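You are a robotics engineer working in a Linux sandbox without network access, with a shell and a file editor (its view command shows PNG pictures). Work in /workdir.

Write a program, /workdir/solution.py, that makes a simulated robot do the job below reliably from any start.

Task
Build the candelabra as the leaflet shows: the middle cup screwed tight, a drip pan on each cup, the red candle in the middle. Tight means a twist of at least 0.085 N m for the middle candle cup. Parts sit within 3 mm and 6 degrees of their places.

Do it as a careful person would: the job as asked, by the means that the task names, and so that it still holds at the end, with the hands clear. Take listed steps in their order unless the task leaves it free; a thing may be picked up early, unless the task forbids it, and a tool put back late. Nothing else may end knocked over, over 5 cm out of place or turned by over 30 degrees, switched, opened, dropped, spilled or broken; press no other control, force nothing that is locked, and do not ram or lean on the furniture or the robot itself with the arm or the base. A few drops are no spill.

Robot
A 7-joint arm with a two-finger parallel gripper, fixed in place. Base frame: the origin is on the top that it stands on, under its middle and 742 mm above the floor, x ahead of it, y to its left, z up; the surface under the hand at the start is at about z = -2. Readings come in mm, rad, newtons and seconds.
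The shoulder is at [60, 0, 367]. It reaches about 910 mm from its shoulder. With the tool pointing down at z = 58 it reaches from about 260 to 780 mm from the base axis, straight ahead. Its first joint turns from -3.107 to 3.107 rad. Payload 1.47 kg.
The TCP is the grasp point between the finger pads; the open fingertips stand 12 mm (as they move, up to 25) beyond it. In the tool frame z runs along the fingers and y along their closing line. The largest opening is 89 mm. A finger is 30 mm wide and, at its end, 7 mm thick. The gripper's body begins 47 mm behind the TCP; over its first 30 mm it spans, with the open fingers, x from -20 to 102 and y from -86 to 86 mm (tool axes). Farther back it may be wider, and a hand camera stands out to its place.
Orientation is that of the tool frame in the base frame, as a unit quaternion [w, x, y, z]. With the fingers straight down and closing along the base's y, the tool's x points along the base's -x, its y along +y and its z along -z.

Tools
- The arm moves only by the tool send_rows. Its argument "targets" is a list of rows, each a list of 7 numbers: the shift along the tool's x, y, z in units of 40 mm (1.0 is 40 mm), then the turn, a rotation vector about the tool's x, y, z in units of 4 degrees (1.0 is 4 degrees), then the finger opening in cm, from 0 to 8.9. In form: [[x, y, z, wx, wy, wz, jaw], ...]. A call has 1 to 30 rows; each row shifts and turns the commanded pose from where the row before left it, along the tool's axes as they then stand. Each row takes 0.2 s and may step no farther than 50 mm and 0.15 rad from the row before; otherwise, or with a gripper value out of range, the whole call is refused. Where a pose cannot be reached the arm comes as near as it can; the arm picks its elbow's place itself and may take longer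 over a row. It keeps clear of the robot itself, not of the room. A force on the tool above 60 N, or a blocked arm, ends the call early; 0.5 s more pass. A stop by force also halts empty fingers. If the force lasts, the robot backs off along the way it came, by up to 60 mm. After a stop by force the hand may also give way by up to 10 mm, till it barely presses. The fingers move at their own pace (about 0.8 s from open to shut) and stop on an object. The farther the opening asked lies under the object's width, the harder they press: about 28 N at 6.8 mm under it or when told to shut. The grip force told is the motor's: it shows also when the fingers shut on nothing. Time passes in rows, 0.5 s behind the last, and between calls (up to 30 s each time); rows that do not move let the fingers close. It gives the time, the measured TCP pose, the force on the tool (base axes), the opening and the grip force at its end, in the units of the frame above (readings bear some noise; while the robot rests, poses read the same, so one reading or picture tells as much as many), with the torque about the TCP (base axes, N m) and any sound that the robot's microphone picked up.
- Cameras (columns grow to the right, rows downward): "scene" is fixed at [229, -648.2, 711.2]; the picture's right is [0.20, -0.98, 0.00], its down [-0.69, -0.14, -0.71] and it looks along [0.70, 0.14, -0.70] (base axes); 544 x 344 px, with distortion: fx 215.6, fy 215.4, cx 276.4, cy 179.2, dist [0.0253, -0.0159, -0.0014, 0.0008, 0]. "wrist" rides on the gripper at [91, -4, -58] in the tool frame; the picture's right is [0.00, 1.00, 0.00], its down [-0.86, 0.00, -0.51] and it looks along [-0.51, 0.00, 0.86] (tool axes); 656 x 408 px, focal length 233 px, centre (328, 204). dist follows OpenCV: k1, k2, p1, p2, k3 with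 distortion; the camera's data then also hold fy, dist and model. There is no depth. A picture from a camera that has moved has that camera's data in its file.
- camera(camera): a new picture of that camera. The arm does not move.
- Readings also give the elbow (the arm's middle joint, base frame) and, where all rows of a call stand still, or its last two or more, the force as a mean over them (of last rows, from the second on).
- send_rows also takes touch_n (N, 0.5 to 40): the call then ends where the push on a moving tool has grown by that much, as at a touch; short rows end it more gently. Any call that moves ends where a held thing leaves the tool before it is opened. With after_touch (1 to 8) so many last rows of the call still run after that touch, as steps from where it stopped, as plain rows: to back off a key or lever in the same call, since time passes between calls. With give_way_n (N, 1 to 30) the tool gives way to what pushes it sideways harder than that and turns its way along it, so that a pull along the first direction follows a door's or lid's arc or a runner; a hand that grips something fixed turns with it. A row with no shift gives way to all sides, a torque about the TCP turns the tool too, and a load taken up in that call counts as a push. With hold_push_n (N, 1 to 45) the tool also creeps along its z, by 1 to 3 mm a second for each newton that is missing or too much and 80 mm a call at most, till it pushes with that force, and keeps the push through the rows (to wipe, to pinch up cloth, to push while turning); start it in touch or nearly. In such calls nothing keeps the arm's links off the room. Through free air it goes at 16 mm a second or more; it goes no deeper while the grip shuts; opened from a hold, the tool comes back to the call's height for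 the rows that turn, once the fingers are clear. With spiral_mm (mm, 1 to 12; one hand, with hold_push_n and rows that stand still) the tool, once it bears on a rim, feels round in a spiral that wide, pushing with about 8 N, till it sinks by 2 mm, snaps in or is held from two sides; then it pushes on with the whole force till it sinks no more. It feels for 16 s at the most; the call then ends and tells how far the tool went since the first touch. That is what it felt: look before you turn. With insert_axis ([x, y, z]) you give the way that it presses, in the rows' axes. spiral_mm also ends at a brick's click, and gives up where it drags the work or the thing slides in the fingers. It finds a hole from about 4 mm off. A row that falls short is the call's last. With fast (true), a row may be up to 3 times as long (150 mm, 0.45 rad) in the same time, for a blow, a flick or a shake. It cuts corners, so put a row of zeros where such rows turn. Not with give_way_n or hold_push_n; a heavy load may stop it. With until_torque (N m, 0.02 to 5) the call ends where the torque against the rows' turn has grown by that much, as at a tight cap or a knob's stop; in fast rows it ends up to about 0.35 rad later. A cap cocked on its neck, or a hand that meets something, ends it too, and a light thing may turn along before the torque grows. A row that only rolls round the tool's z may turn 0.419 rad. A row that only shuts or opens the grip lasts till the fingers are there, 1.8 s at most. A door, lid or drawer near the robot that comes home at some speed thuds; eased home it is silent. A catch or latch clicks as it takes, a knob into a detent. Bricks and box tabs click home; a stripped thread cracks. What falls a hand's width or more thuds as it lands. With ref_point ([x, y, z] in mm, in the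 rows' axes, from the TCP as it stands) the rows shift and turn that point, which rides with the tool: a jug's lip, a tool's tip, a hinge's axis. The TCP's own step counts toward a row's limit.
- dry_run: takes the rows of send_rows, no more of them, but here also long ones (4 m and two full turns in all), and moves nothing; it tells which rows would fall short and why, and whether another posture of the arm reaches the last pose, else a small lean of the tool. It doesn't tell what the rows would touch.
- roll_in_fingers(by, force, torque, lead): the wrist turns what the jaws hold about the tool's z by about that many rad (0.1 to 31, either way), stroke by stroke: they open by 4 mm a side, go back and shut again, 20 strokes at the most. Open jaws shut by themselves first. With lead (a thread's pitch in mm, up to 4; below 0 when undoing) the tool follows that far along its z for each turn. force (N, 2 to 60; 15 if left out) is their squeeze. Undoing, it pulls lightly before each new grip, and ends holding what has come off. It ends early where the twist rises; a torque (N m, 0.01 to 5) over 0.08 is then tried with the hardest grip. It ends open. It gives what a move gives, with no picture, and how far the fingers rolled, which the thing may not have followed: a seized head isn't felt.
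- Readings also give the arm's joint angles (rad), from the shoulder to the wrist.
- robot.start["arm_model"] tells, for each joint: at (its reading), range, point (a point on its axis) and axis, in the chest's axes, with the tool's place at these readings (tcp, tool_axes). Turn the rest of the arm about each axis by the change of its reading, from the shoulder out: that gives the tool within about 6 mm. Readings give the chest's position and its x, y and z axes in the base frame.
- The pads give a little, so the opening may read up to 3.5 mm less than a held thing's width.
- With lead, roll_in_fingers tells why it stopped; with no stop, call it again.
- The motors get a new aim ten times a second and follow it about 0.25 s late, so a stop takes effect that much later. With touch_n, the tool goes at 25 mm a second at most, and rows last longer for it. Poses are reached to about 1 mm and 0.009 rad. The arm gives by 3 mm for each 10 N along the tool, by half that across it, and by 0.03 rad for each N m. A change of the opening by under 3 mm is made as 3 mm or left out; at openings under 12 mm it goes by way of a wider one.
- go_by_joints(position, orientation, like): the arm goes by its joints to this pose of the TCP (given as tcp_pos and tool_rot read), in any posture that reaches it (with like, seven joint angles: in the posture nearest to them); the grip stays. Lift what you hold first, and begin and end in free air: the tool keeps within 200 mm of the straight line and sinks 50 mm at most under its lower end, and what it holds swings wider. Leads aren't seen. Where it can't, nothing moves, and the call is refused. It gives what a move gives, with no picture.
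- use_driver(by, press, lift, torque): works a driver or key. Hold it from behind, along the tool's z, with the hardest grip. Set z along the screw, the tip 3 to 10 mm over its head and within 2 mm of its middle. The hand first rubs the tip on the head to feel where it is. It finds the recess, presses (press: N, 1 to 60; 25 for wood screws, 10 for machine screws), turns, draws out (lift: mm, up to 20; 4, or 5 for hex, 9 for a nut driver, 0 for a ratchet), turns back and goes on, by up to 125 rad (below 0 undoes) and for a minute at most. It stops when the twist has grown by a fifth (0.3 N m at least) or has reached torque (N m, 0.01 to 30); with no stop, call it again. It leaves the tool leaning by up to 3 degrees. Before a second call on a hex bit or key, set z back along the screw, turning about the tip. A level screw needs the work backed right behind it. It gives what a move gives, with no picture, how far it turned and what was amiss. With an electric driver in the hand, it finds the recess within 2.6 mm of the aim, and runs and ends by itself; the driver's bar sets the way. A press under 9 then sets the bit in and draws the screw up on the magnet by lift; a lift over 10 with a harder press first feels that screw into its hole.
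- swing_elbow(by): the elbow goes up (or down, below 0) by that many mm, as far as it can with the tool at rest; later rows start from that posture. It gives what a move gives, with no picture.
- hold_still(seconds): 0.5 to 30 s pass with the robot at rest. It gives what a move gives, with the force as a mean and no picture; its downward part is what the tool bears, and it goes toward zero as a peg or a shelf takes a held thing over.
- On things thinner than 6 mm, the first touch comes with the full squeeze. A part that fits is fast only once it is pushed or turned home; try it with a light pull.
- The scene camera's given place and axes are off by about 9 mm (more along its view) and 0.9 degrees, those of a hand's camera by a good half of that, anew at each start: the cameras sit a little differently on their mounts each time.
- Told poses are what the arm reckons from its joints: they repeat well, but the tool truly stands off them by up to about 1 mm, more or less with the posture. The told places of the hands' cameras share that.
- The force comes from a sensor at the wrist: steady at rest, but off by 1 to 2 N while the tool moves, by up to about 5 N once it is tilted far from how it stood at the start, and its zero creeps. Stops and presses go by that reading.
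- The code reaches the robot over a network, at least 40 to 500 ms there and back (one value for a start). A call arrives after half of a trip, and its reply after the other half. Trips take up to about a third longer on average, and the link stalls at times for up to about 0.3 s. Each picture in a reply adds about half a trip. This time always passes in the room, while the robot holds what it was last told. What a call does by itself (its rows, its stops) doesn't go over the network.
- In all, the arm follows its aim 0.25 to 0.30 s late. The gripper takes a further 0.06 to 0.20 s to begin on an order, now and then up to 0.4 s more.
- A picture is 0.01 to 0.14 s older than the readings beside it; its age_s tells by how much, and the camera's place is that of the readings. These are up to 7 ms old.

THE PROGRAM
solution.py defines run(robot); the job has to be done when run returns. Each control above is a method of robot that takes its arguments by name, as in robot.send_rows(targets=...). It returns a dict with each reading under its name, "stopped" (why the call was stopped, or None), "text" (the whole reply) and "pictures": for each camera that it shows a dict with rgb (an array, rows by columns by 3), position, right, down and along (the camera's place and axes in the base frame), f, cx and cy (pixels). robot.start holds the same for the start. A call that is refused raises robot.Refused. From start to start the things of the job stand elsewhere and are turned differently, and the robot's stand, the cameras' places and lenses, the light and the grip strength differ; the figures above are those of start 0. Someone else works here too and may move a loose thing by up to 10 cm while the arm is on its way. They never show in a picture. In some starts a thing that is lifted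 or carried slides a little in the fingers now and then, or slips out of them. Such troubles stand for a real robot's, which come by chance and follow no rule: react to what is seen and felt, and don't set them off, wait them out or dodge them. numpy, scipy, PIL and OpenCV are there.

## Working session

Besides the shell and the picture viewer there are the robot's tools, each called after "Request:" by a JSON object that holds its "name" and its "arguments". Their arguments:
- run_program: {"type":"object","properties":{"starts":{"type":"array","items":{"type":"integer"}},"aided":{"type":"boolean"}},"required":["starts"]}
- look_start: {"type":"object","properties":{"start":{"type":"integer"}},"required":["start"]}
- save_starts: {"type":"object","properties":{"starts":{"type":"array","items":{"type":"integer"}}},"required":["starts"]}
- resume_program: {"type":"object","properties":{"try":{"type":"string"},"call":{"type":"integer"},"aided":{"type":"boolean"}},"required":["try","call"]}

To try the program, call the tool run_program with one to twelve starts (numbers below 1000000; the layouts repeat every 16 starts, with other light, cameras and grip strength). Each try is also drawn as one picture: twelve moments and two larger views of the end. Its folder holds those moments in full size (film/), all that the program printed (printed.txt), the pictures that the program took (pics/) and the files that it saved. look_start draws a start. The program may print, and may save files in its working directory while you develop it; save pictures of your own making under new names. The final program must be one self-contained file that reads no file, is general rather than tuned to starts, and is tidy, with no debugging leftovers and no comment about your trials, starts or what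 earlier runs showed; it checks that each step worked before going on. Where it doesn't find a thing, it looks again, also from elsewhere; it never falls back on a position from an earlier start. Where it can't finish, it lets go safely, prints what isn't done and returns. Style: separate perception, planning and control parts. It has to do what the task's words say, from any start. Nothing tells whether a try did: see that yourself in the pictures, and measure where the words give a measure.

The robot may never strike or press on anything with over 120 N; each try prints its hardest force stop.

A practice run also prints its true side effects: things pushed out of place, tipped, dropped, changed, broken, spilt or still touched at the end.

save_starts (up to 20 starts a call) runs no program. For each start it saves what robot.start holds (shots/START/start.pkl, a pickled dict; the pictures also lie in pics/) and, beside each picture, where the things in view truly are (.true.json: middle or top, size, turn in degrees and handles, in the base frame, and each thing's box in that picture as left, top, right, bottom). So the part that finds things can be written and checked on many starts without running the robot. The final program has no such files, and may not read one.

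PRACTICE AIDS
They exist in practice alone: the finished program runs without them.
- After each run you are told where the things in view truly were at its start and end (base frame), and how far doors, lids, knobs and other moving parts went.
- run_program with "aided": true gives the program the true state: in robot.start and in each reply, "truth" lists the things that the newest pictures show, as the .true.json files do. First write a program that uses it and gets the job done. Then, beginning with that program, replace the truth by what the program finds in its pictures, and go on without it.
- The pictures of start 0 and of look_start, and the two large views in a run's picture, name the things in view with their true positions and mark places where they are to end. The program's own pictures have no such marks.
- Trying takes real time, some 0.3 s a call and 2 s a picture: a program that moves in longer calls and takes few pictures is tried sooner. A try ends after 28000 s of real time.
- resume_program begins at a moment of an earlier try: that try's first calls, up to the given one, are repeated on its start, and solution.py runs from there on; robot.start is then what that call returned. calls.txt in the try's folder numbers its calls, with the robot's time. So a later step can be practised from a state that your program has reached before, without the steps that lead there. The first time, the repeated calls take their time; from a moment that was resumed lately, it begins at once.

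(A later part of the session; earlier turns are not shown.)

```bash
cd /workdir && cat src/50_manipulator.py src/52_observer.py
```

```text
# =====================================================================================
# Control
# =====================================================================================

class Setback(Exception):
    """A step did not work; it may on another try, after another look at this place."""

    def __init__(self, message, place=None):
        super().__init__(message)
        self.place = place


class Impasse(Exception):
    """The job cannot be finished."""


class Manipulator:
    """Moves the arm and the fingers, in true poses, and knows what they hold."""

    GUARD = 4.0

    def __init__(self, robot, planner, calibration):
        self.robot, self.planner, self.calibration = robot, planner, calibration
        self.kinematics = planner.kinematics
        self.jaw, self.hold = 89.0, None
        self.take(robot.start)

    def take(self, reading, aim=None):
        """Takes in a reading; true if the move ran to its end."""
        self.reading = reading
        self.joints, self.opening = np.array(reading["joint angles"]), reading["gripper_width"]
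        self.force, self.twist = np.array(reading["ft_force"]), reading["torque"][2]
        self.told = told_tool(reading)
        self.told_aim = aim if aim is not None and np.less(gap(aim, self.told), (4, 0.03)).all() else self.told
        if self.hold and self.opening < self.hold.width - 5:
            name, self.hold = self.hold.part.shape.name, None
            raise Setback(f"the {name} left the fingers", self.told[:3, 3])
        return not reading.get("stopped")

    @property
    def correction(self):
        return self.calibration.correction(self.joints[None])[0]

    @property
    def tool(self):
        return self.correction @ self.told

    @property
    def aim(self):
        return self.correction @ self.told_aim

    @property
    def held(self):
        return self.hold.body(self.tool)

    @property
    def balls(self):
        hand = hand_balls(round(self.opening))
        return np.vstack([hand, body_balls(self.hold.part)]) if self.hold else hand

    def tool_for(self, pose):
        """Where the tool has to be for the held part to have this pose."""
        return pose @ inverse(self.hold.part.pose)

    def send(self, poses, **options):
        """Sends told poses as rows; after a stop the aim is the point of their line that the tool got to."""
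        line = np.concatenate([[self.told_aim], poses])
        steps = inverse(line[:-1]) @ poses
        rows = np.c_[steps[:, :3, 3] / 40, np.degrees(rotvec_of(steps)) / 4, np.full(len(steps), self.jaw / 10)]
        reading = self.robot.send_rows(targets=rows.tolist(), **options)
        if not reading.get("stopped"):
            return self.take(reading, poses[-1]) and gap(poses[-1], self.told)[0] < 4
        passed = np.concatenate([line_path(a, b, 0.25) for a, b in zip(line, poses)])
        return self.take(reading, passed[norm(passed[:, :3, 3] - reading["tcp_pos"], axis=1).argmin()])

    def follow(self, poses, **options):
        """Goes through the poses, one in each row; false if it was stopped on the way."""
        poses = inverse(self.correction) @ poses
        return all(self.send(poses[first:first + 30], **options) for first in range(0, len(poses), 30))

    def move(self, pose, step=15.0, **options):
        return self.follow(line_path(self.aim, pose, step), **options)

    def move_by(self, offset, step=15.0, **options):
        return self.move(shift(offset) @ self.aim, step, **options)

    def rest(self):
        """Lets the tool settle; it then stands within half a step of the controller from its aim."""
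        reading = self.robot.hold_still(seconds=0.5)
        lag = inverse(told_tool(reading)) @ self.told_aim
        self.take(reading, told_tool(reading) @ shift(lag[:3, 3].clip(-0.5, 0.5)) @ turn(rotvec_of(lag).clip(-0.0045, 0.0045)))

    def set_jaw(self, opening):
        self.jaw = float(np.clip(opening, 0, 89))
        self.follow(self.aim[None])

    def roll(self, lead, torque):
        """Winds the wrist up and turns what is between the fingers along a thread (back, if the lead is negative).

        Returns how far along the thread that should have taken it, and why it was stopped, if it was.
        """
        self.hold = None
        winding = -np.sign(lead) - self.joints[6]
        self.follow(self.aim @ turn(np.outer(np.linspace(0, winding, 2 + int(abs(winding) / 0.13)), Z)))
        reading = self.robot.roll_in_fingers(by=15 if lead > 0 else -15, force=20, torque=torque, lead=float(lead))
        self.take(reading)
        self.jaw = self.opening
        return reading["fingers rolled"] * lead / (2 * np.pi), reading["stopped"] or ""

    def swing_to(self, joints):
        """Goes straight through joint space; false if it was stopped."""
        legs = int(np.ceil(abs(joints - self.joints)[:4].max() / 1.1 + 1e-9))
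        for posture in np.linspace(self.joints, joints, legs + 1)[1:]:
            pose = self.kinematics.forward(posture[None])[0]
            x, y, z, w = Rotation.from_matrix(pose[:3, :3]).as_quat().tolist()
            try:
                arrived = self.take(self.robot.go_by_joints(position=pose[:3, 3].tolist(), orientation=[w, x, y, z],
                                                            like=posture.tolist()))
            except self.robot.Refused:
                arrived = self.follow(self.kinematics.forward(self.kinematics.between(self.joints, posture)))
            if not arrived:
                return False
        return True

    def travel(self, postures):
        """Goes to the first of these postures to which there is a way: briskly above all things, then gently down."""
        space, floor = self.planner.space(), self.planner.scene.skyline
        for goal in postures[:6]:
            if route := space.route(self.joints, goal, self.balls, floor):
                break
        else:
            raise Setback("there is no free way for the arm")
        if not all(self.swing_to(posture) for posture in route if posture is not self.joints):
            raise Setback("the arm was stopped on its way", self.told[:3, 3])
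        if route[1] is not goal:
            above = self.aim
            if not self.follow(self.kinematics.forward(self.kinematics.between(route[1], goal)[1:]), touch_n=self.GUARD):
                self.planner.shunned.append(self.kinematics.forward(goal[None])[0])
                self.move(above)
                raise Setback("the hand met something", above[:3, 3])

    def climb(self, level):
        """Takes the whole hand up above this level."""
        posture = self.planner.space().climb(self.joints, self.balls, level)
        if posture is None or not self.swing_to(posture):
            self.move_by(max(level + 30 - self.tool[2, 3], 0) * Z, 10, touch_n=2 * self.GUARD)

    def travel_to(self, pose, way):
        """Goes to the far end of a straight way that leads away from this pose."""
        near, _ = self.kinematics.solve(pose[None])
        far, reached = self.kinematics.solve(shift(way) @ pose[None], near)
        try:
            self.travel(far[reached])
        except Setback:
            self.planner.shunned.append(pose)
            raise

    def view(self):
        self.rest()
        view = View(self.robot.camera(camera="wrist")["pictures"]["wrist"], self.joints, self.opening)
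        self.calibration.told_mounts.append(inverse(self.told) @ view.told)
        self.calibration.place(view)
        return view
class Observer:
    """Takes the camera to where it is needed and keeps the scene up to date."""

    SURVEY_HEIGHT = 400.0

    def __init__(self, arm):
        self.arm, self.planner, self.scene = arm, arm.planner, arm.planner.scene
        self.kinematics, self.calibration = arm.kinematics, arm.calibration
        self.table_colour = None
        self.survey_views, self.hints = [], []

    def view(self):
        """A picture from where the arm stands; it also shows how a held part sits."""
        view, hold = self.arm.view(), self.arm.hold
        if self.table_colour is not None:
            view.set_table_colour(self.table_colour)
        if hold:
            hold.follow(view, self.scene.near(view.tool[:3, 3]))
            view.hand.append(hold.body(view.tool))
        return view

    def look(self, point, earlier=(), nearest=170):
        """A view of the point from another side than these, past the fingers and what they hold."""
        arm, eyes = self.arm, [view.eye for view in earlier]
        sight = self.calibration.mount @ turn(rad(18 if arm.hold else 8 if arm.opening < 80 else 0) * X)
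        arm.travel(self.planner.viewpoints(point, sight, arm.balls, arm.joints, eyes, nearest))
        return self.view()

    def look_round(self, point, count, nearest):
        views = []
        for _ in range(count):
            views.append(self.look(point, views, nearest))
        return views

    def rise(self):
        """Takes the hand up above all things on the table, and away from the robot's own column."""
        position = self.arm.tool[:3, 3]
        outward = max(330 - self.kinematics.radius(position), 0) * heading(self.kinematics.azimuth(position))
        up = max(self.SURVEY_HEIGHT - position[2], 0) * Z
        self.arm.move_by(0.2 * outward + 0.3 * up, 30)
        self.arm.move_by(0.8 * outward + 0.7 * up, 30)

    def ring(self, radius, lean, azimuths, rolls):
        """Views from high above the table, on an arc round the robot."""
        views = []
        for azimuth, roll in zip(rad(azimuths), itertools.cycle(rad(rolls))):
            position = self.kinematics.shoulder * [1, 1, 0] + radius * heading(azimuth) + self.SURVEY_HEIGHT * Z
            pose = shift(position) @ leaning(azimuth, rad(lean), roll)
            if not self.arm.swing_to(self.kinematics.solve(pose[None])[0][0]):
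                break
            views.append(self.view())
        return views

    def overview(self, azimuths):
        return self.ring(420, 8, azimuths, (-15, 15)) + self.ring(630, 28, azimuths[::-1], (50, -50))

    def survey(self):
        """Finds the foot, the parts and all that is in the way."""
        scene, views = self.scene, self.survey_views
        self.rise()
        for azimuths in (np.linspace(-60, 80, 6), np.linspace(-110, 110, 8), np.linspace(-160, 160, 9)):
            views += self.overview(azimuths)
            self.calibration.solve(views)
            scene.screens = [STAND, *find_leaflets(self.calibration.feature_points(views), views)]
            scene.foot = find_foot(views, scene.screens)
            if scene.foot:
                break
        else:
            raise Impasse("the foot is nowhere to be seen")
        self.table_colour = table_colour_round(scene.foot, views)
        for view in views:
            view.set_table_colour(self.table_colour)
        scene.rack = find_rack(views, scene.foot, scene.screens)
        self.hints = scene.search(views, scene.foot.position, 500)
        scene.clutter = find_clutter(views, scene.foot, scene.screens, scene.bodies(scene.screens))
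        scene.mark_tabletop()

    def find_work(self):
        for nearest in (360, 440):
            if self.scene.find_work(self.look_round(self.scene.foot.position, 3, nearest)):
                return
        raise Setback("the candelabra is no longer to be found")

    def watch_work(self, height, count, nearest=170):
        """So many close views of the candelabra that all show it in the same place."""
        for _ in range(4):
            views = []
            while len(views) < count and (not views or self.scene.follow_work(views[-1:])):
                views.append(self.look(self.scene.foot.point(height * Z), views, nearest))
            if len(views) == count and self.scene.follow_work(views[-1:]):
                return views
            self.find_work()
        raise Setback("the candelabra does not stay in place")

    def measure_work(self):
        """Measures the candelabra in close views, which at first also sharpen the calibration."""
        views = self.watch_work(0.8 * STEM_TOP, 6, 160)
        if self.survey_views:
            self.calibration.solve(self.survey_views + views)
            self.survey_views = []
        self.scene.measure_work(views)

    def inspect(self, part):
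        """The part as two close views show it."""
        place, views = part.middle, []
        for prior in (leeway((5, 5, 1), 2), leeway(3, 5)):
            views.append(self.look(part.middle, views))
            part = self.scene.update(part, views, prior)
            if not part:
                raise Setback("a part is not where it was", place)
        return part

    def review(self, place):
        """Looks at what has changed round this place."""
        scene = self.scene
        views = self.look_round(np.r_[place[:2], scene.table + 20], 4, 280)
        if scene.follow_work(views):
            scene.forget_moved(views)
            scene.search(views, place, 260)
            scene.adopt_seated()

    def search(self):
        """Looks for missing parts: closely at a spot that could not be made out, or else all over the table again."""
        scene = self.scene
        self.hints = [spot for spot in self.hints if not scene.explains(spot)]
        if self.hints:
            spot = self.hints[0]
            self.hints = [other for other in self.hints[:8] if norm(other - spot) > 100]
            self.review(spot)
            return
        self.arm.climb(self.SURVEY_HEIGHT - 50)
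        middle = np.degrees(self.kinematics.azimuth(scene.foot.position)) + self.planner.random.uniform(-12, 12)
        views = self.overview(middle + np.linspace(-80, 80, 7))
        if scene.follow_work(views):
            scene.forget_moved(views)
            self.hints = scene.search(views, scene.foot.position, 650)

    def confirm(self, seat):
        """Checks from two or more sides that a part sits in its seat; if it does not, it counts as loose again."""
        scene, views = self.scene, []
        place = scene.mounted[seat].middle
        while len(views) < 4:
            views.append(self.look(place, views))
            if not (scene.follow_work(views[-1:]) and scene.follow_seat(seat, views)):
                return
            part = scene.part_over(seat, views) if len(views) > 1 else None
            if part and scene.misfit(seat, part) < 0.6 + 0.15 * len(views):
                scene.mounted[seat] = part
                scene.unchecked.remove(seat)
                return
        del scene.mounted[seat]
        scene.unchecked.remove(seat)
        scene.replace(None, part)
        raise Setback(f"the {seat.name} does not sit in its place", None if part else place)

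    def inspect_work(self):
        """Looks the finished candelabra over, and notes the pans and candles that need a closer look."""
        scene, views = self.scene, self.watch_work(STUD_TOP, 4, 260)
        for seat in (seat for seat in SEATS if seat.shape in (PAN, *CANDLES)):
            part = scene.follow_seat(seat, views) and scene.part_over(seat, views)
            if not part or scene.misfit(seat, part) > 1.2:
                scene.unchecked.append(seat)
```

```bash
cd /workdir && cat src/22_parts.py src/36_scene.py
```

```text
DARK, WARM, GREEN, RED, PLAIN = range(5)


def square(half):
    return [(-half, -half), (half, -half), (half, half), (-half, half)]


def pitches(*degrees):
    return [turn(rad(angle) * Y) for angle in degrees]


def spins(count):
    return turn(np.outer(np.arange(count) * 2 * np.pi / count, Z))


def round_grips(point, width, cost=0.0, folds=ROUND):
    """The grips round an upright cylinder that the part's symmetry does not repeat."""
    return [Grip(shift(point) @ spin, width, cost, True) for spin in spins(ROUND)[:ROUND // folds]]


def end_grips(height, radius):
    """The grips on both ends of a round part that lies on its side."""
    place = shift([radius, 0, height / 2]) @ axes_frame(Z, X)
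    return [Grip(place @ spin, height, 1.0) for spin in spins(2)]


def bar_grips(x, z, slope, cost):
    """The grips on an arm's square bar where it has this slope: by its flat sides, or across them."""
    place = shift([x, 0, z]) @ turn(rad(90 - slope) * Y)
    return [Grip(place @ spin, BAR_WIDTH - 0.6 * (side % 2), cost + 1.5 * (side % 2)) for side, spin in enumerate(spins(4))]


# The kit's measures are given for a foot 120 wide; the kit's scale is measured at run time.
FOOT_RIM, FOOT_TOP, STEM_TOP, STUD_TOP = 7.8, 15.0, 118.0, 133.3
FOOT = Shape("foot", [
    Lathe([(0, 0), (59.6, 0), (59.6, FOOT_RIM - 1.2), (58.4, FOOT_RIM), (17, FOOT_TOP), (0, FOOT_TOP)], DARK),
    box((-3.9, -3.9, 3), (3.9, 3.9, STEM_TOP), PLAIN),
    Lathe([(0, STEM_TOP - 1), (3, STEM_TOP - 1), (3, STUD_TOP - 1.6), (1.6, STUD_TOP), (0, STUD_TOP)], PLAIN)],
    folds=4)

COLUMN = Shape("column", [Lathe(
    [(5.7, 1.5), (7.2, 0), (16.3, 0), (16.3, 4.9), (14.1, 7.9), (17.15, 15.7), (17.15, 25.9), (14.1, 33.7),
     (16.3, 36.7), (16.3, 41.6), (7.2, 41.6), (5.7, 40.1)], WARM)],
    rests=pitches(0, 90), grips=round_grips(22 * Z, 34.3) + end_grips(41.6, 8))

HUB_TOP, SOCKET_RADIUS, SOCKET_DEPTH = 27.75, 16.95, 26.5
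SOCKETS = spins(4) @ shift([SOCKET_RADIUS, 0, HUB_TOP])
HUB = Shape("hub", [Lathe([(0, 0), (26, 0), (26, HUB_TOP), (0, HUB_TOP)], WARM)],
            [Mark(square(4.0), PLAIN, place) for place in (shift(HUB_TOP * Z), *SOCKETS)],
            rests=pitches(0, 90, 180), tilts=pitches(108), grips=round_grips(19 * Z, 52, folds=4), folds=4)

ARM_REACH, ARM_CUP_TOP, CUP_DEPTH, BAR_WIDTH = 73.0, 59.4, 18.8, 7.4
CUP_WALL = np.array([(13.9, -19.3), (13.9, -1.2), (13.38, 0), (11.6, 0), (10.55, -3.4), (10.55, -CUP_DEPTH), (0, -CUP_DEPTH)])
ARM = Shape("arm", [
    Lathe([(0, 36), (11.6, 36), *CUP_WALL + [0, ARM_CUP_TOP]], WARM, shift(ARM_REACH * X)),
    Prism([(18.2, 26.5), (26.3, 20.9), (35.1, 9.0), (50.1, 3.6), (65.0, 9.5), (74.6, 22.8), (76.4, 36.4),
           (69.7, 37.3), (68.1, 25.3), (60.7, 15.1), (50.0, 10.9), (39.3, 14.8), (31.0, 25.8), (20.2, 33.3),
           (-3.8, 33.3), (-3.8, 1), (-2.8, 0), (2.8, 0), (3.8, 1), (3.8, 26.5)], BAR_WIDTH, DARK)],
    rests=pitches(52, 20) + [turn(rad(-7.5) * Y) @ turn(side * np.pi / 2 * X) for side in (-1, 1)],
    grips=[*bar_grips(14, 29.9, 0, 0), *bar_grips(33, 17.6, -53, 0.2), *bar_grips(45, 9.1, -20, 0.4),
           *bar_grips(67, 18.2, 54, 1.5), *bar_grips(0, 17, 90, 1.5), *round_grips((ARM_REACH, 0, 50), 27.8, 1.2, 1)], folds=1)
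BAR_OVER_HUB = 7.8

COLLAR = Shape("collar", [Lathe(
    [(5.65, 0), (21.2, 0), (21.2, 8.6), (17.35, 8.6), (13.6, 14.9), (13.05, 28.95), (5.65, 28.95)], WARM)],
    rests=pitches(0, 110, 180), tilts=pitches(35), grips=round_grips(8 * Z, 42.4) + round_grips(10.5 * Z, 42.4, 2.5))

THREAD_PITCH, TIGHT = 1.0, 0.085
CUP = Shape("middle cup", [Lathe(
    [(0, 11), (3.4, 11), (3.4, 0), (11.8, 0), (11.8, 12.3), *CUP_WALL + [0, 35.4]], WARM)],
    rests=pitches(0, 86, 180), tilts=pitches(115), grips=round_grips(26 * Z, 27.8) + end_grips(35.4, 4))

PAN_RECESS = 4.4
PAN = Shape("drip pan", [Lathe(
    [(14.5, 0), (17.3, 0), (22.65, 5.2), (22.65, 14.2), (11.75, 7.0), (11.75, PAN_RECESS), (14.5, PAN_RECESS)], WARM)],
    rests=pitches(0, 90, 180), tilts=pitches(30, 102), grips=round_grips(10 * Z, 45.3) + round_grips(6 * Z, 45.3, 2.5))

GREEN_CANDLE, RED_CANDLE = CANDLES = [
    Shape(name, [Lathe([(0, 0), (10.1, 0), (10.1, 100.6), (5.8, 106.4), (0, 106.4)], colour)],
          rests=pitches(0, 90), grips=round_grips(80 * Z, 20.2) + round_grips(58 * Z, 20.2, 0.1))
    for name, colour in (("green candle", GREEN), ("red candle", RED))]

BLOCK_HOLES = np.outer(44.4 * np.arange(-2, 3), X) + 4.4 * Z
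BLOCK = Shape("candle block", [box((-112, -24, 0), (112, 24, 27), PLAIN)], folds=2)
SLEEVE = Shape("block round a candle", [Lathe([(0, 0), (22, 0), (22, 27), (0, 27)])])

RACK_HOLES = np.array([(0, 50.1 * place, 36.6) for place in (-1.5, -0.5, 0.5, 1.5)])
RACK = Shape("rack", [Prism(
    [(-29, 0), (91, 0), (91, 7.4), (55.7, 7.4), (55.7, 13.1), (42.5, 13.1), (42.5, 7.4), (11.5, 7.4),
     (11.5, 36.6), (-11.5, 36.6), (-11.5, 7.4), (-29, 7.4)], 192.5, PLAIN)],
    [Mark(4.8 * heading(np.arange(8) * np.pi / 4)[:, :2], PLAIN, shift(hole)) for hole in RACK_HOLES], folds=1)

LEAFLET_WIDTH, LEAFLET_TOP, LEAFLET_LEAN = 400.0, 262.0, 0.532
LEAFLET = Shape("leaflet", [Prism([(0, 0), (-139, LEAFLET_TOP), (-147, LEAFLET_TOP), (-190, 0)], LEAFLET_WIDTH)])

STAND = Body(Shape("robot's stand", [
    box((-140, -125, 0), (140, 217, 102)),
    box((-132, 148, 0), (-78, 202, 800)),
    Lathe([(0, 0), (70, 0), (70, 280), (100, 300), (100, 430), (0, 430)], None, shift(60 * X))]))

WIDE_OPEN = 88.8
FINGER = Shape("finger", [
    box((-15.45, 2.4, -41), (15.45, 7.3, -1.65), DARK),
    box((-14.65, 0.1, -40), (14.65, 2.9, -1.05), DARK),
    box((-7.8, 6, -41), (7.8, 14, -11), DARK),
    Prism([(4, -75), (50, -75), (16, -36), (-0.8, -36), (-0.8, -43)], 33, None, turn(np.pi / 2 * Z))])


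def finger_reach(opening):
    """How far the fingertips stand beyond the TCP."""
    return np.sqrt(55.0 ** 2 - (opening / 2 - 9) ** 2) - 30.0


def pad_contacts(part, tools, width):
    """For each pose of the tool: the middle of the patch in which the pads meet the part (tool frame), and its radius."""
    pads = grid(np.linspace(-14, 14, 11), [0.7 - width / 2, width / 2 - 0.7], finger_reach(width) - np.linspace(1.5, 36, 13))
    touching = (part.distance(apply_each(tools, pads)) < 0) + 1e-6 * (norm(pads[:, ::2], axis=1) < 3)
    weights = touching / touching.sum(1, keepdims=True)
    middles = weights @ (pads * [1, 0, 1])
    return middles, np.sqrt(abs(weights @ dot(pads[:, ::2], pads[:, ::2]) - dot(middles, middles)))


def fingers_at(tool, opening):
    place = shift([0, opening / 2, finger_reach(opening)])
    return compound("fingers", [Body(FINGER, tool @ turn(side * Z) @ place) for side in (0, np.pi)], tool)
class Scene:
    """What is known about the things on the table."""

    def __init__(self):
        self.screens, self.clutter, self.loose = [STAND], [], []
        self.foot = self.rack = self.block = self.tabletop = None
        self.mounted, self.unchecked = {}, []
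        self.work_lost = self.work_measured = False

    @property
    def table(self):
        return self.foot.position[2] if self.foot else 0.0

    @property
    def work(self):
        """The candelabra as far as it is built."""
        return compound("candelabra", [self.foot, *self.mounted.values()], self.foot.pose)

    @property
    def skyline(self):
        """The height of the tallest thing that could be shifted about."""
        return self.work.surface[:, 2].max()

    def bodies(self, without=()):
        known = [*self.screens, self.foot, self.rack, self.block, *self.mounted.values(), *self.loose]
        return [body for body in known if body and body not in without]

    def obstacles(self, without=()):
        return self.bodies(without) + self.clutter

    def near(self, point, without=()):
        """The bodies that may hide something at this point."""
        return [body for body in self.bodies(without) if norm(body.middle - point) < body.radius + 130]

    def mark_tabletop(self):
        """Takes the area between the robot and the things on the table to be table."""
        things = [body for body in (self.foot, self.rack, self.block) if body]
        corners = [body.point(grid(*zip(*body.shape.bounds)) * 0.7) for body in things]
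        self.tabletop = Delaunay(np.vstack([ORIGIN, *corners, *[body.middle for body in self.loose]])[:, :2])

    def on_table(self, points):
        return self.tabletop.find_simplex(points[:, :2]) >= 0

    def seat_pose(self, seat):
        carrier = self.mounted.get(seat.carrier, self.foot)
        return carrier.pose @ frame(seat.place[:3, :3], self.foot.scale * seat.place[:3, 3])

    def lying(self, shape):
        return [body for body in self.loose if body.shape is shape]

    def missing(self):
        """The shapes of which fewer lie about than are still needed."""
        needed = Counter(seat.shape for seat in SEATS if seat not in self.mounted)
        return list(needed - Counter(body.shape for body in self.loose))

    def move_work(self, pose):
        change = pose @ inverse(self.foot.pose)
        self.foot = self.foot.at(pose)
        self.mounted = {seat: body.at(change @ body.pose) for seat, body in self.mounted.items()}

    def measure_work(self, views):
        """Takes up how the foot's stem is turned or, once that is covered, how the bare arms hang."""
        if len(self.mounted) < 2:
            self.foot = refine_foot(self.foot, views, list(self.mounted.values()))
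            self.loose = [Body(body.shape, body.pose, self.foot.scale) for body in self.loose]
        carriers = [seat.carrier for seat in self.mounted]
        for seat, part in self.mounted.items():
            if seat.shape is ARM and seat not in carriers:
                self.mounted[seat] = self.part_over(seat, views) or part
        self.work_measured = True

    def follow_seat(self, seat, views):
        """Takes up small shifts of the candelabra and of the part that has the seat; false if they are gone."""
        if not self.follow_work(views):
            return False
        if seat.carrier:
            carrier = self.mounted[seat.carrier]
            rocks = seat.carrier.shape is HUB and len(views) > 1
            prior = leeway(1, 1) if rocks else leeway((1, 1, 0.1), (0.2, 0.2, 1))
            self.mounted[seat.carrier] = fit(carrier, views, prior, self.near(carrier.middle, [carrier]), (3, 1.5))
        return True

    def part_over(self, seat, views, freedom=2.0):
        """The part that was put into the seat, where the views show it: in the seat or above it; else None."""
        part = self.mounted.get(seat) or Body(seat.shape, self.seat_pose(seat), self.foot.scale)
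        others = self.near(part.middle, [part])
        tries = [fit(part.at(shift(height * Z) @ part.pose), views, leeway((freedom, freedom, 2), freedom), others, (4, 2, 1.5, 1.5))
                 for height in np.arange(0, seat.gates[0] + 3, 5)]
        return likeliest(tries, views, others, 0.45)

    def misfit(self, seat, part):
        """How far a part is from its seat, where 1 is four fifths of what the task allows."""
        seated = part.at(self.seat_pose(seat))
        return max(norm(part.middle - seated.middle) / 2.4, angle_between(part.axis, seated.axis) / rad(4.8))

    def distance_from_arms(self, points):
        """How far the points are, seen from above, from where the arms are or will be."""
        arms = [Body(ARM, self.seat_pose(seat), self.foot.scale) for seat in SEATS if seat.shape is ARM]
        return cKDTree(np.vstack([arm.surface[:, :2] for arm in arms])).query(points[..., :2])[0]

    def open_seats(self):
        return next((seats for step in STEPS if (seats := [seat for seat in step if seat not in self.mounted])), [])

    def follow_work(self, views):
        """Takes up a small shift of the candelabra; false if it is no longer where it was."""
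        others = self.near(self.foot.middle, [self.foot, *self.mounted.values()])
        turning = 3 if len(self.mounted) > 1 else 0.3
        work = fit(self.work, views, leeway((3, 3, 0), (0, 0, turning)), others, (5, 2.5, 1.5), self.foot.position)
        agreement = Agreement(work, views, others, 1.5)
        if agreement.share > 0.5:
            self.move_work(work.pose)
        self.work_lost = agreement.share <= 0.5 and agreement.seen >= 30
        return not self.work_lost

    def find_work(self, views):
        """Finds the candelabra again after it was moved."""
        work, tries = self.work, []
        for spot in dark_discs(views, self.foot.position, 260, self.table, self.screens):
            near = best_views(views, spot + 60 * Z, 3, self.screens)
            for yaw in rad(np.arange(0, 360, 15 if len(self.mounted) > 1 else 360)):
                guess = work.at(frame(work.pose[:3, :3], spot) @ turn(yaw * Z))
                tries.append(fit(guess, near, leeway((10, 10, 0), (0, 0, 10)), self.screens, (8, 4, 2, 1.5), spot))
        work = likeliest(tries, views, self.screens, 0.5)
        if work:
            self.move_work(work.pose)
            self.work_lost = self.work_measured = False
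        return work is not None

    def refitted(self, body, views, prior):
        """The body as these views show it; None if it is not there."""
        others = self.near(body.middle, [body])
        fitted = fit(body, views, prior, others, (6, 3, 1.5, 1.5))
        return fitted if Agreement(fitted, views, others, 1.3).share > 0.55 else None

    def replace(self, old, new):
        self.loose = [body for body in self.loose if body is not old] + [new] * (new is not None)
        return new

    def update(self, part, views, prior):
        return self.replace(part, self.refitted(part, views, prior))

    def still_there(self, body, views):
        """False if the views show that the body is no longer where it was."""
        close = [view for view in views if view.frames(view.project(body.middle), 15) and norm(view.eye - body.middle) < 420]
        agreement = Agreement(body, close, self.near(body.middle, [body]), 2.5)
        return agreement.seen < 40 or agreement.share > 0.45

    def forget_moved(self, views):
        self.loose = [body for body in self.loose if self.still_there(body, views)]

    def adopt_seated(self):
        """A loose part that is found to sit in its seat counts as mounted."""
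        for seat, part in itertools.product(self.open_seats(), self.loose):
            if part.shape is seat.shape is not CUP and self.misfit(seat, part) < 1:
                self.mounted[seat] = part
                self.unchecked.append(seat)
                self.replace(part, None)

    def search(self, views, centre, half):
        """Adds the missing parts that the views show; returns the spots that stay unexplained."""
        identifier = Identifier(views, self.foot, self.screens)
        unexplained = []
        for spot, shapes in coloured_spots(views, centre, half, self.foot, self.screens):
            if set(shapes) & set(self.missing()) and not self.explains(spot):
                body = identifier.identify(spot, shapes, self.bodies(self.screens))
                if body and not self.explains(body.middle):
                    self.loose.append(body)
                else:
                    unexplained.append(spot)
        standing = [body for body in self.loose if body.shape in CANDLES and body.axis[2] > 0.97]
        if not self.block or sum(self.block.distance(candle.position[None])[0] > 0 for candle in standing) > 1:
            self.block = find_block(standing, views, self.foot, self.screens) or self.block
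        return [spot for spot in unexplained if not self.explains(spot)]

    def explains(self, spot):
        column = spot - np.outer([0, 10, 20], Z)
        return any(body.distance(column).min() < 12 for body in [*self.loose, *self.mounted.values()])
```

```bash
cd /workdir && cat src/24_leaflet.py src/42_space.py; cat dev/ed.py dev/build.sh; cat dev/debug.py
```

```text
class Seat:
    """A part's place on the part that carries it, and the heights above it at which it can catch."""

    def __init__(self, name, shape, carrier, place, gates):
        self.name, self.shape, self.carrier, self.place, self.gates = name, shape, carrier, place, gates


def leaflet_steps():
    """The seats of the candelabra, step by step; within a step their order is free."""
    def on_stem(shape, height):
        return Seat(shape.name, shape, None, shift(height * Z), [STUD_TOP - height, max(STEM_TOP - height, 0)])

    def in_cups(shape, cups, depth, gates):
        return [Seat(f"{shape.name} on the {cup.name}", shape, cup, shift(mouths[cup.shape] - depth * Z), gates)
                for cup in cups]

    mouths = {ARM: np.array([ARM_REACH, 0, ARM_CUP_TOP]), CUP: CUP.height * Z}
    hub_height = FOOT_TOP + COLUMN.height
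    collar_height = hub_height + HUB_TOP + BAR_OVER_HUB
    hub, cup = on_stem(HUB, hub_height), on_stem(CUP, collar_height + COLLAR.height)
    arms = [Seat(f"{which} arm", ARM, hub, socket @ shift(-SOCKET_DEPTH * Z), [SOCKET_DEPTH])
            for which, socket in zip(("first", "second", "third", "fourth"), SOCKETS)]
    candle_gates = [CUP_DEPTH + 3, CUP_DEPTH]
    return [[on_stem(COLUMN, FOOT_TOP)], [hub], arms, [on_stem(COLLAR, collar_height)], [cup],
            in_cups(PAN, [*arms, cup], PAN_RECESS, [PAN_RECESS]),
            in_cups(GREEN_CANDLE, arms, CUP_DEPTH, candle_gates), in_cups(RED_CANDLE, [cup], CUP_DEPTH, candle_gates)]


STEPS = leaflet_steps()
SEATS = [seat for step in STEPS for seat in step]
def packed(low, high, radius, spacing):
    """Balls (x, y, z, radius) that fill a box."""
    inner = np.add(low, radius), np.subtract(high, radius)
    centres = grid(*[np.linspace(a, b, int(np.ceil((b - a) / spacing)) + 1) for a, b in zip(*inner)])
    return np.c_[centres, np.full(len(centres), radius)]


FINGER_BALLS = np.vstack([
    packed((-15.5, 0, -1), (15.5, 7.3, 0), 0.5, 10),
    packed((-15.5, 0, -41), (15.5, 7.5, -1), 3.75, 7),
    packed((-8, 6, -41), (8, 14, -11), 4, 8),
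    *[packed((-15, 0, z - 9), (15, y, z + 9), 9, 12) for y, z in ((22, -47), (36, -58), (49, -69))]])
CAMERA_PLACE = np.array([90, -4, -58])
PALM_BALLS = np.vstack([
    packed((-27, -52, -85), (27, 52, -46), 12, 15),
    packed((-40, -54, -160), (40, 54, -80), 28, 26),
    packed((-62, -20, -123), (-22, 20, -83), 20, 20),
    packed(CAMERA_PLACE - (26, 24, 48), CAMERA_PLACE + (26, 24, 10), 14, 15),
    [(x, 0, z, 20) for x, z in ((45, -115), (62, -103))],
    [(0, 0, z, 50) for z in (-180, -210, -240, -270)]])


@cache
def hand_balls(opening):
    finger = FINGER_BALLS + [0, opening / 2, finger_reach(opening), 0]
    return np.vstack([PALM_BALLS, finger, finger * [1, -1, 1, 1]])


@cache
def outermost_balls(opening):
    """Those of the hand's balls that can be the first to meet a plane."""
    balls = hand_balls(opening)
    directions = unit(grid(np.linspace(-3, 3, 25), np.linspace(-1, 1, 9), [1]))
    return balls[np.unique((directions @ balls[:, :3].T + balls[:, 3]).argmax(1))]


def body_balls(body):
    return np.pad(body.surface[::2], ((0, 0), (0, 1)))


def lean_costs(tools):
    """Prefers a tool that points straight down; rules out one that lies flat or closes up and down."""
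    lean = np.arccos(np.clip(-tools[..., 2, 2], -1, 1))
    cant, camera_down = abs(tools[..., 2, 1]), np.maximum(-tools[..., 2, 0], 0)
    return np.where((lean < rad(85)) & (cant < 0.8), lean ** 2 + lean ** 8 / 8 + 0.3 * camera_down + 2 * cant, np.inf)


def open_way(tools, way, lengthwise=False):
    """A way by which open fingers come off a part without brushing it: the nearest to this one, or along themselves."""
    closing = tools[..., :3, 1]
    return norm(way) * unit(-tools[..., :3, 2] if lengthwise else way - dot(way, closing)[..., None] * closing)


class Space:
    """Measures how much room is left between the robot and the things round it."""

    AMPLE, LEAST = 25.0, 3.0

    def __init__(self, kinematics, table, obstacles, shunned=()):
        self.kinematics, self.table, self.obstacles, self.shunned = kinematics, table, obstacles, shunned

    def gaps(self, centres, radii):
        """For each set of balls, its distance from the nearest obstacle. The table, being well known, counts double."""
        gaps = np.minimum(2 * (centres[..., 2] - radii - self.table), self.AMPLE)
        middles = centres.mean(1)
        extents = (norm(centres[0] - middles[0], axis=1) + radii).max() + self.AMPLE
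        for body in self.obstacles:
            sets = np.flatnonzero(norm(middles - body.middle, axis=1) < extents + body.radius)
            offsets = centres[sets] - body.middle
            near, ball = np.nonzero(np.einsum("npi,npi->np", offsets, offsets) < (body.radius + radii + self.AMPLE) ** 2)
            if len(near):
                index = sets[near], ball
                gaps[index] = np.minimum(gaps[index], body.distance(centres[index]) - radii[ball])
        return gaps.min(1)

    def tool_gaps(self, tools, balls):
        return self.gaps(apply_each(tools, balls[:, :3]), balls[:, 3]) if len(tools) else np.zeros(0)

    def arm_gaps(self, joints):
        return self.gaps(*self.kinematics.balls(joints)) if len(joints) else np.zeros(0)

    @classmethod
    def crowding(cls, gaps):
        return np.where(gaps < cls.LEAST, np.inf, 1.5 * ramp(gaps, 14, cls.LEAST) ** 2)

    def misgivings(self, tools):
        """A cost for poses like those at which something has gone wrong."""
        scales = np.array([0.9, 0.9, 0.9, 50])
        return sum(2.5 * np.exp(-(((tools - pose) / scales) ** 2).sum((-1, -2))) for pose in self.shunned)

    def rough_costs(self, tools, opening):
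        """A quick lower bound on the shaft costs, by the lean, the table and the arm's length alone."""
        costs = np.where(self.kinematics.within_reach(tools), lean_costs(tools), np.inf)
        free, balls = np.isfinite(costs), outermost_balls(opening)
        heights = tools[free][:, 2] @ np.c_[balls[:, :3], np.ones(len(balls))].T - balls[:, 3]
        costs[free] += self.crowding(2 * (heights.min(1) - self.table))
        return costs

    def shaft_costs(self, tools, way, openings, lengthwise=False):
        """How hard it is to work at these poses, and to come and go by this straight way."""
        gaps = np.where(np.isfinite(self.rough_costs(tools, openings[0])), self.AMPLE, 0)
        for share, is_open in ((0, True), (0, False), (0.3, True), (0.5, False), (1, True), (1, False)):
            free = gaps >= self.LEAST
            moved = shift(share * (open_way(tools[free], way, lengthwise) if is_open else way)) @ tools[free]
            gaps[free] = np.minimum(gaps[free], self.tool_gaps(moved, hand_balls(openings[is_open])))
        costs = self.crowding(gaps) + lean_costs(tools) + self.misgivings(tools)
        free = np.isfinite(costs)
        if free.any():
            near, reached = self.kinematics.solve(tools[free])
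            worst = self.posture_costs(near, reached)
            for offset in [way] + [open_way(tools[free], way, True)] * lengthwise:
                far, reached = self.kinematics.solve(shift(offset) @ tools[free], near, 8)
                worst = np.maximum(worst, self.posture_costs(far, reached & (abs(far - near).max(1) < 0.9)))
            costs[free] += worst
        return costs

    def posture_costs(self, joints, usable):
        return np.where(usable, self.kinematics.strain(joints) + self.crowding(self.arm_gaps(joints) - 6), np.inf)

    def sweep(self, start, goal, balls):
        """The room round the hand and the room round the arm along a straight way through joint space."""
        joints = self.kinematics.between(start, goal)
        return np.array([self.tool_gaps(self.kinematics.forward(joints), balls), self.arm_gaps(joints)])

    def climb(self, joints, balls, level):
        """A posture with the hand above this level, on the way to which it comes near nothing new; None if there is none."""
        tool = self.kinematics.forward(joints[None])[0]
        lift = level - (apply(tool, balls[:, :3])[:, 2] - balls[:, 3]).min()
        if lift < 2:
            return joints
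        slants = np.vstack([ORIGIN, -tool[:3, 2] * [1, 1, 0], 0.6 * heading(np.arange(6) * np.pi / 3)])
        postures = self.kinematics.solve(shift(lift * (Z + slants)) @ tool, joints, 10)[0]
        postures[:, 6] = (wrap(postures[:, 6] - joints[6]) + joints[6]).clip(self.kinematics.low[6], self.kinematics.high[6])
        for posture in postures:
            gaps = self.sweep(joints, posture, balls)
            if (gaps.min(1) >= np.minimum(gaps[:, 0] - 1.5, 8)).all():
                return posture
        return None

    def route(self, start, goal, balls, floor):
        """Two postures, over the start and over the goal, between which the hand can cruise above this floor."""
        if self.sweep(goal, goal, balls).min() < 1:
            return None
        airspace = Space(self.kinematics, floor, self.obstacles)
        for level in floor + np.array([15, 40, 70, 110, 160, 220]):
            up, down = (self.climb(end, balls, level) for end in (start, goal))
            if up is not None and down is not None:
                gaps = airspace.sweep(up, down, balls)
                if (gaps.min(1) >= np.clip(gaps[:, [0, -1]].min(1) - 3, self.LEAST, 20)).all():
                    return up, down
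        return None
def sub(p,*pairs):
    p='/workdir/'+p;s=open(p).read()
    for a,b in zip(pairs[::2],pairs[1::2]):
        assert a in s,(p,a);s=s.replace(a,b)
    open(p,'w').write(s)
def between(p,a,b,new):
    p='/workdir/'+p;s=open(p).read();i=s.index(a);j=s.index(b,i+1) if b else len(s)
    open(p,'w').write(s[:i]+new+s[j:])
#!/bin/bash
# usage: build.sh out [extra files]
out=$1; shift
cd /workdir; python3 - "$out" src/*.py "$@" <<'P'
import sys
open(sys.argv[1],'w').write('\n\n'.join(open(f).read() for f in sys.argv[2:]).replace('"""\n\n\nimport','"""\nimport'))
P
# ---------------- development hooks ----------------
import pickle, time, os, sys, traceback, io
np.set_printoptions(suppress=True, linewidth=200, precision=2)
_LOG = None
def log(*a):
    global _LOG
    _LOG = _LOG or open('log.txt', 'w')
    print(f'[{D.calls}]', *a, file=_LOG, flush=True)
class D:
    calls = 0; truth = []; views = 0; t0 = time.time(); last = None
_STATIC = [FOOT, COLUMN, HUB, ARM, COLLAR, CUP, PAN, *CANDLES, BLOCK, RACK, LEAFLET, STAND, *SEATS]
_STATIC += [g for s in _STATIC[:9] for g in s.grips]
class _P(pickle.Pickler):
    def persistent_id(s, o):
        if isinstance(o, Spy): return 'robot'
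        if isinstance(o, (Shape, Seat, Body, Grip)):
            for i, x in enumerate(_STATIC):
                if x is o: return str(i)
    def reducer_override(s, o):
        if type(o).__name__ in globals() and globals()[type(o).__name__] is type(o) and type(o).__module__ == Body.__module__:
            d = {k: v for k, v in vars(o).items() if k not in ('image', 'colours', 'clear', 'features', 'surface', 'distance_table')}
            if 'known_grasps' in d: d['known_grasps'] = {}
            return eval, (f'__new_{type(o).__name__}',), d
        return NotImplemented
class _U(pickle.Unpickler):
    robot = None
    def persistent_load(s, i): return s.robot if i == 'robot' else _STATIC[int(i)]
    def find_class(s, m, n):
        if n == 'eval': return lambda name: object.__new__(globals()[name[6:]])
        return super().find_class(m, n)
def dump(o, f):
    with open(f, 'wb') as h: _P(h).dump(o)
def undump(f, robot=None):
    u = _U(open(f, 'rb')); u.robot = robot; return u.load()
class Spy:
    def __init__(s, r): s.r = r; s.start = r.start; s.Refused = r.Refused; D.truth = r.start.get('truth', [])
    def __getattr__(s, n):
        def f(**k):
            try: o = getattr(s.r, n)(**k)
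            except s.Refused as e: log('REFUSED', n, e); raise
            D.calls += 1
            if n == 'camera': D.truth = o.get('truth', []); return o
            x = ''
            if n == 'go_by_joints': x = f"dq={abs(np.array(k['like']) - o['joint angles']).max():.2f} dp={norm(np.array(k['position']) - o['tcp_pos']):.1f}"
            elif n == 'send_rows': x = f"n={len(k['targets'])} sum={np.sum(k['targets'], 0)[:3] * 40} { {a: b for a, b in k.items() if a != 'targets'} or ''}"
            elif n != 'hold_still': x = str(k)
            extra = {a: b for a, b in o.items() if a[:4] not in ('join', 'mean', 'stop') and a not in ('stopped', 'text', 'clock', 'tcp_pos', 'tool_rot', 'ft_force', 'torque', 'gripper_width', 'gripper_force', 'joint angles', 'elbow', 'pictures', 'truth', 'chest position', 'chest axes')}
            log('   ', n[:4], x, f"t={o['clock']:.0f} p={np.array(o['tcp_pos'])} F={np.array(o['ft_force'])} w={o['gripper_width']} Tz={o['torque'][2]}", (o['stopped'] or '').replace('the force on the tool changed by as much as was asked; the commanded pose now lies on the row', 'TOUCH')[:150], extra or '', o['text'] if n == 'roll_in_fingers' or 'spiral_mm' in k else '')
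            return o
        return f
def vs_truth(b):
    if not D.truth: return ''
    t = min(D.truth, key=lambda t: norm(b.middle - t['centre']))
    return f"| {t['name']} err={b.middle - t['centre']} tilt={t['tilt']} yaw={t['yaw']}" if norm(b.middle - t['centre']) < 30 else ''
def show(o):
    if isinstance(o, Body): return f"<{o.shape.name} {o.middle} s={o.scale:.3f} tilt={np.degrees(angle_between(o.axis, Z)):.1f} yaw={np.degrees(yaw_of(o.pose[:3, 0])):.1f} {vs_truth(o)}>"
    if isinstance(o, Seat): return o.name
    if isinstance(o, View): return f'v{o.number}'
    if isinstance(o, Goals): return f'goals{len(o.poses)}'
    if isinstance(o, Pick): return f"Pick(cost={o.cost:.1f} grip={o.grip.place[:3, 3]} at={o.grasp[:3, 3]} z={o.grasp[:3, 2]} x={o.grasp[:3, 0]} way={o.manner.way} room={o.manner.room} {o.manner.lengthwise} {'seat' if o.goals.seats else 'table'})"
    if isinstance(o, (list, tuple)): return '[' + ' '.join(map(show, o)) + ']'
    if isinstance(o, np.ndarray) and o.shape == (4, 4): return f'P{o[:3, 3]}'
    if isinstance(o, np.ndarray) and o.size > 8: return '~'
    if isinstance(o, float): return f'{o:.2f}'
    return str(o)
def trace(cls, *names, after=None, args=True):
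    for n in names:
        if not hasattr(cls, n): continue
        def w(s, *a, _f=getattr(cls, n), _n=n, **k):
            t = time.process_time()
            try: r = _f(s, *a, **k)
            except Setback as e: log(_n, 'SETBACK', e); raise
            t = time.process_time() - t
            log(_n, show(a) if args else '', '->', show(r), after(s, *a) if after else '', f'cpu={t:.1f}' if t > 1 else '')
            return r
        setattr(cls, n, w)
def _view(s, _f=Observer.view):
    v = _f(s); v.number = D.views; D.views += 1; D.last = v
    os.makedirs('v', exist_ok=True); dump((v, s.scene, s.arm.hold, D.truth), f'v/{v.number}.pkl'); log('view', v.number)
    return v
Observer.view = _view
trace(Scene, 'update', 'find_work', 'forget_moved')
trace(Scene, 'search', after=lambda s, *a: f'missing={[x.name for x in s.missing()]}', args=False)
trace(Scene, 'follow_work', 'measure_work', after=lambda s, *a: show(s.foot))
trace(Scene, 'follow_seat', after=lambda s, seat, *a: show(s.seat_pose(seat)))
def _over(s, seat, views, *a, _f=Scene.part_over):
    p = _f(s, seat, views, *a)
    if p:
        q = p.at(s.seat_pose(seat)); log('SEAT', seat.name, len(views), f'share={Agreement(p, views, s.near(p.middle, [s.mounted.get(seat)])).share:.2f} misfit={s.misfit(seat, p):.2f} off={(p.middle - q.middle) @ q.pose[:3, :3]} deg={np.degrees(angle_between(p.axis, q.axis)):.1f}', vs_truth(p))
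    else: log('SEAT', seat.name, len(views), None)
    return p
Scene.part_over = _over
def _follow(s, v, *a, _f=Hold.follow):
    p = s.part.pose; r = _f(s, v, *a); log('hold', show(r), f'seen={Agreement(s.body(v.tool), [v], *a).seen:.0f}', 'moved', (s.part.pose - p)[:3, 3], 'deg', np.degrees(rotvec_of(s.part.pose @ inverse(p))), show(s.body(v.tool))); return r
Hold.follow = _follow
trace(Planner, 'pick', args=False)
trace(Handler, 'grasp', 'release', 'put_down', 'insert', 'screw', 'tighten', 'run_down', args=False)
trace(Handler, 'lower', after=lambda s, pose, g, f, *a: f'at {f} N dev={((s.arm.held.position - pose[:3, 3]) * [1, 1, 0] @ pose[:3, :3])[:2]} rel={((s.arm.held.position - s.scene.foot.position) * [1, 1, 0] @ pose[:3, :3])[:2]}', args=False)
trace(Observer, 'review', 'search', 'find_work', 'confirm', args=False)
trace(Builder, 'fetch', 'deliver', args=False)
def _advance(s, _f=Builder.advance):
    log('=== advance', show(s.scene.open_seats()[:1]), f'real={time.time() - D.t0:.0f} cpu={time.process_time():.0f}'); keep, s.observer.survey_views = s.observer.survey_views, []
    dump(s, f'v/state{D.calls}.pkl'); s.observer.survey_views = keep
    return _f(s)
Builder.advance = _advance
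_run = run
def run(robot):
    try: _run(Spy(robot))
    except Exception as e: log(traceback.format_exc()); print('CRASH', repr(e))
def resume(robot, path):
    r = Spy(robot); b = undump(path, r); b.observer.survey = lambda: None
    b.observer.survey = int; b.arm.rest(); return b
```

```bash
cd /workdir && grep -n "class Grip" -A12 src/20_solids.py; grep -n "class Body" -A75 src/20_solids.py; grep -n "def line_path" -A12 src/10_geometry.py; grep -n "def gap" -A5 src/10_geometry.py; grep -n "def leeway" -A8 src/*.py; grep -n "18" src/32_calibration.py; grep -n "round" dev/t18.py
```

```text
182:class Grip:
183-    """Where a part can be held: the fingers close along the y axis of this place, to this width."""
184-
185-    def __init__(self, place, width, cost, is_round=False):
186-        self.place, self.width, self.cost, self.round = place, width, cost, is_round
187-
188-
189-class Shape:
190-    """A rigid thing.
191-
192-    rests: the rotations in which it can lie on the table, the handiest first.
193-    tilts: rotations in which it can be let go so that it tips into a handier rest.
194-    folds: how often it repeats in a full turn about its z axis.
219:class Body:
220-    """A shape at a pose and a scale."""
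221-
222-    def __init__(self, shape, pose=np.eye(4), scale=1.0):
223-        self.shape, self.pose, self.scale = shape, pose, scale
224-
225-    def at(self, pose):
226-        return Body(self.shape, pose, self.scale)
227-
228-    def point(self, local):
229-        return apply(self.pose, self.scale * np.asarray(local, float))
230-
231-    @property
232-    def position(self):
233-        return self.pose[:3, 3]
234-
235-    @property
236-    def axis(self):
237-        return self.pose[:3, 2]
238-
239-    @cached_property
240-    def middle(self):
241-        return self.point(self.shape.middle)
242-
243-    @cached_property
244-    def radius(self):
245-        return self.scale * norm(np.subtract(*self.shape.bounds)) / 2
246-
247-    @cached_property
248-    def surface(self):
249-        return self.point(self.shape.surface)
250-
251-    def local(self, solid, points):
252-        return apply(inverse(solid.pose), (points - self.position) @ self.pose[:3, :3] / self.scale)
253-
254-    def distance(self, points):
255-        return self.scale * np.min([s.distance(self.local(s, points)) for s in self.shape.solids], 0)
256-
257-    def crossed(self, origins, directions, near, far, depth):
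258-        to_middle = self.middle - origins
259-        along = np.clip(dot(to_middle, directions), near, far)
260-        hit = np.zeros(len(origins), bool)
261-        if (norm(to_middle - along[:, None] * directions, axis=1) < self.radius - depth).any():
262-            for solid in self.shape.solids:
263-                hit |= solid.crossed(self.local(solid, origins), directions @ (self.pose @ solid.pose)[:3, :3],
264-                                     near / self.scale, far / self.scale, depth / self.scale)
265-        return hit
266-
267-    def edges(self, eye, spacing):
268-        """Edges that face the eye: points, tangents, outward normals, contour flags and colours."""
269-        groups = []
270-        for solid in self.shape.solids + self.shape.marks:
271-            if solid.colour is not None:
272-                points, tangents, outward, contour = solid.edges(self.local(solid, eye), spacing / self.scale)
273-                rotation = (self.pose @ solid.pose)[:3, :3]
274-                groups.append((self.point(apply(solid.pose, points)), tangents @ rotation.T, outward @ rotation.T,
275-                               contour, np.full(len(points), solid.colour)))
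276-        return joined(groups)
277-
278-
279-def compound(name, bodies, pose):
280-    """Several bodies of one scale as a single body whose frame is the pose."""
281-    solids, marks = [], []
282-    for body in bodies:
283-        place = inverse(pose) @ body.pose
284-        place[:3, 3] /= body.scale
285-        solids += [solid.placed(place) for solid in body.shape.solids]
286-        marks += [mark.placed(place) for mark in body.shape.marks]
287-    return Body(Shape(name, solids, marks), pose, bodies[0].scale)
111:def line_path(start, end, step=20.0, step_angle=0.13):
112-    """Evenly spaced poses after start, up to and including end."""
113-    distance, angle = gap(start, end)
114-    count = int(max(1, np.ceil(distance / step), np.ceil(angle / step_angle)))
115-    share = np.arange(1, count + 1)[:, None] / count
116-    poses = start @ turn(share * rotvec_of(inverse(start) @ end))
117-    poses[:, :3, 3] = start[:3, 3] + share * (end[:3, 3] - start[:3, 3])
118-    return poses
119-
120-
121-def grid(*axes):
122-    return np.stack(np.meshgrid(*axes, indexing="ij"), -1).reshape(-1, len(axes)).astype(float)
106:def gap(a, b):
107-    """Distance and angle between two poses."""
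108-    return norm(a[:3, 3] - b[:3, 3]), norm(rotvec_of(inverse(a) @ b))
109-
110-
111-def line_path(start, end, step=20.0, step_angle=0.13):
src/30_view.py:156:def leeway(position, rotation, scale=0.0, axes=np.eye(3)):
src/30_view.py-157-    """How far a fit may go: deviations in mm, in degrees (along and about the axes) and in scale."""
src/30_view.py-158-    spreads = np.r_[np.broadcast_to(position, 3), rad(np.broadcast_to(rotation, 3)), scale] + 1e-5
src/30_view.py-159-    basis = np.eye(7)
src/30_view.py-160-    basis[:3, :3] = basis[3:6, 3:6] = axes
src/30_view.py-161-    return basis @ np.diag(spreads ** -2.0) @ basis.T
src/30_view.py-162-
src/30_view.py-163-
src/30_view.py-164-EDGE_NOISE = 1.2
88:        for tolerance, offsets in ((10, grid([-9, 0, 9], [-5, 0, 5], [-18, -9, 0, 9, 18])), (2.5, [ORIGIN])):
13:        tl=round(np.degrees(angle_between(part.axis,Z)));nm=part.shape.name.split()[-1][:4]+(f'{tl}' if tl>5 else '')
18:            if pk.cost>2.5 or part.shape is ARM: out.append(f"{nm}{'c' if part.shape is ARM and pk.grip.round else ''}:{pk.cost:.1f}")
```

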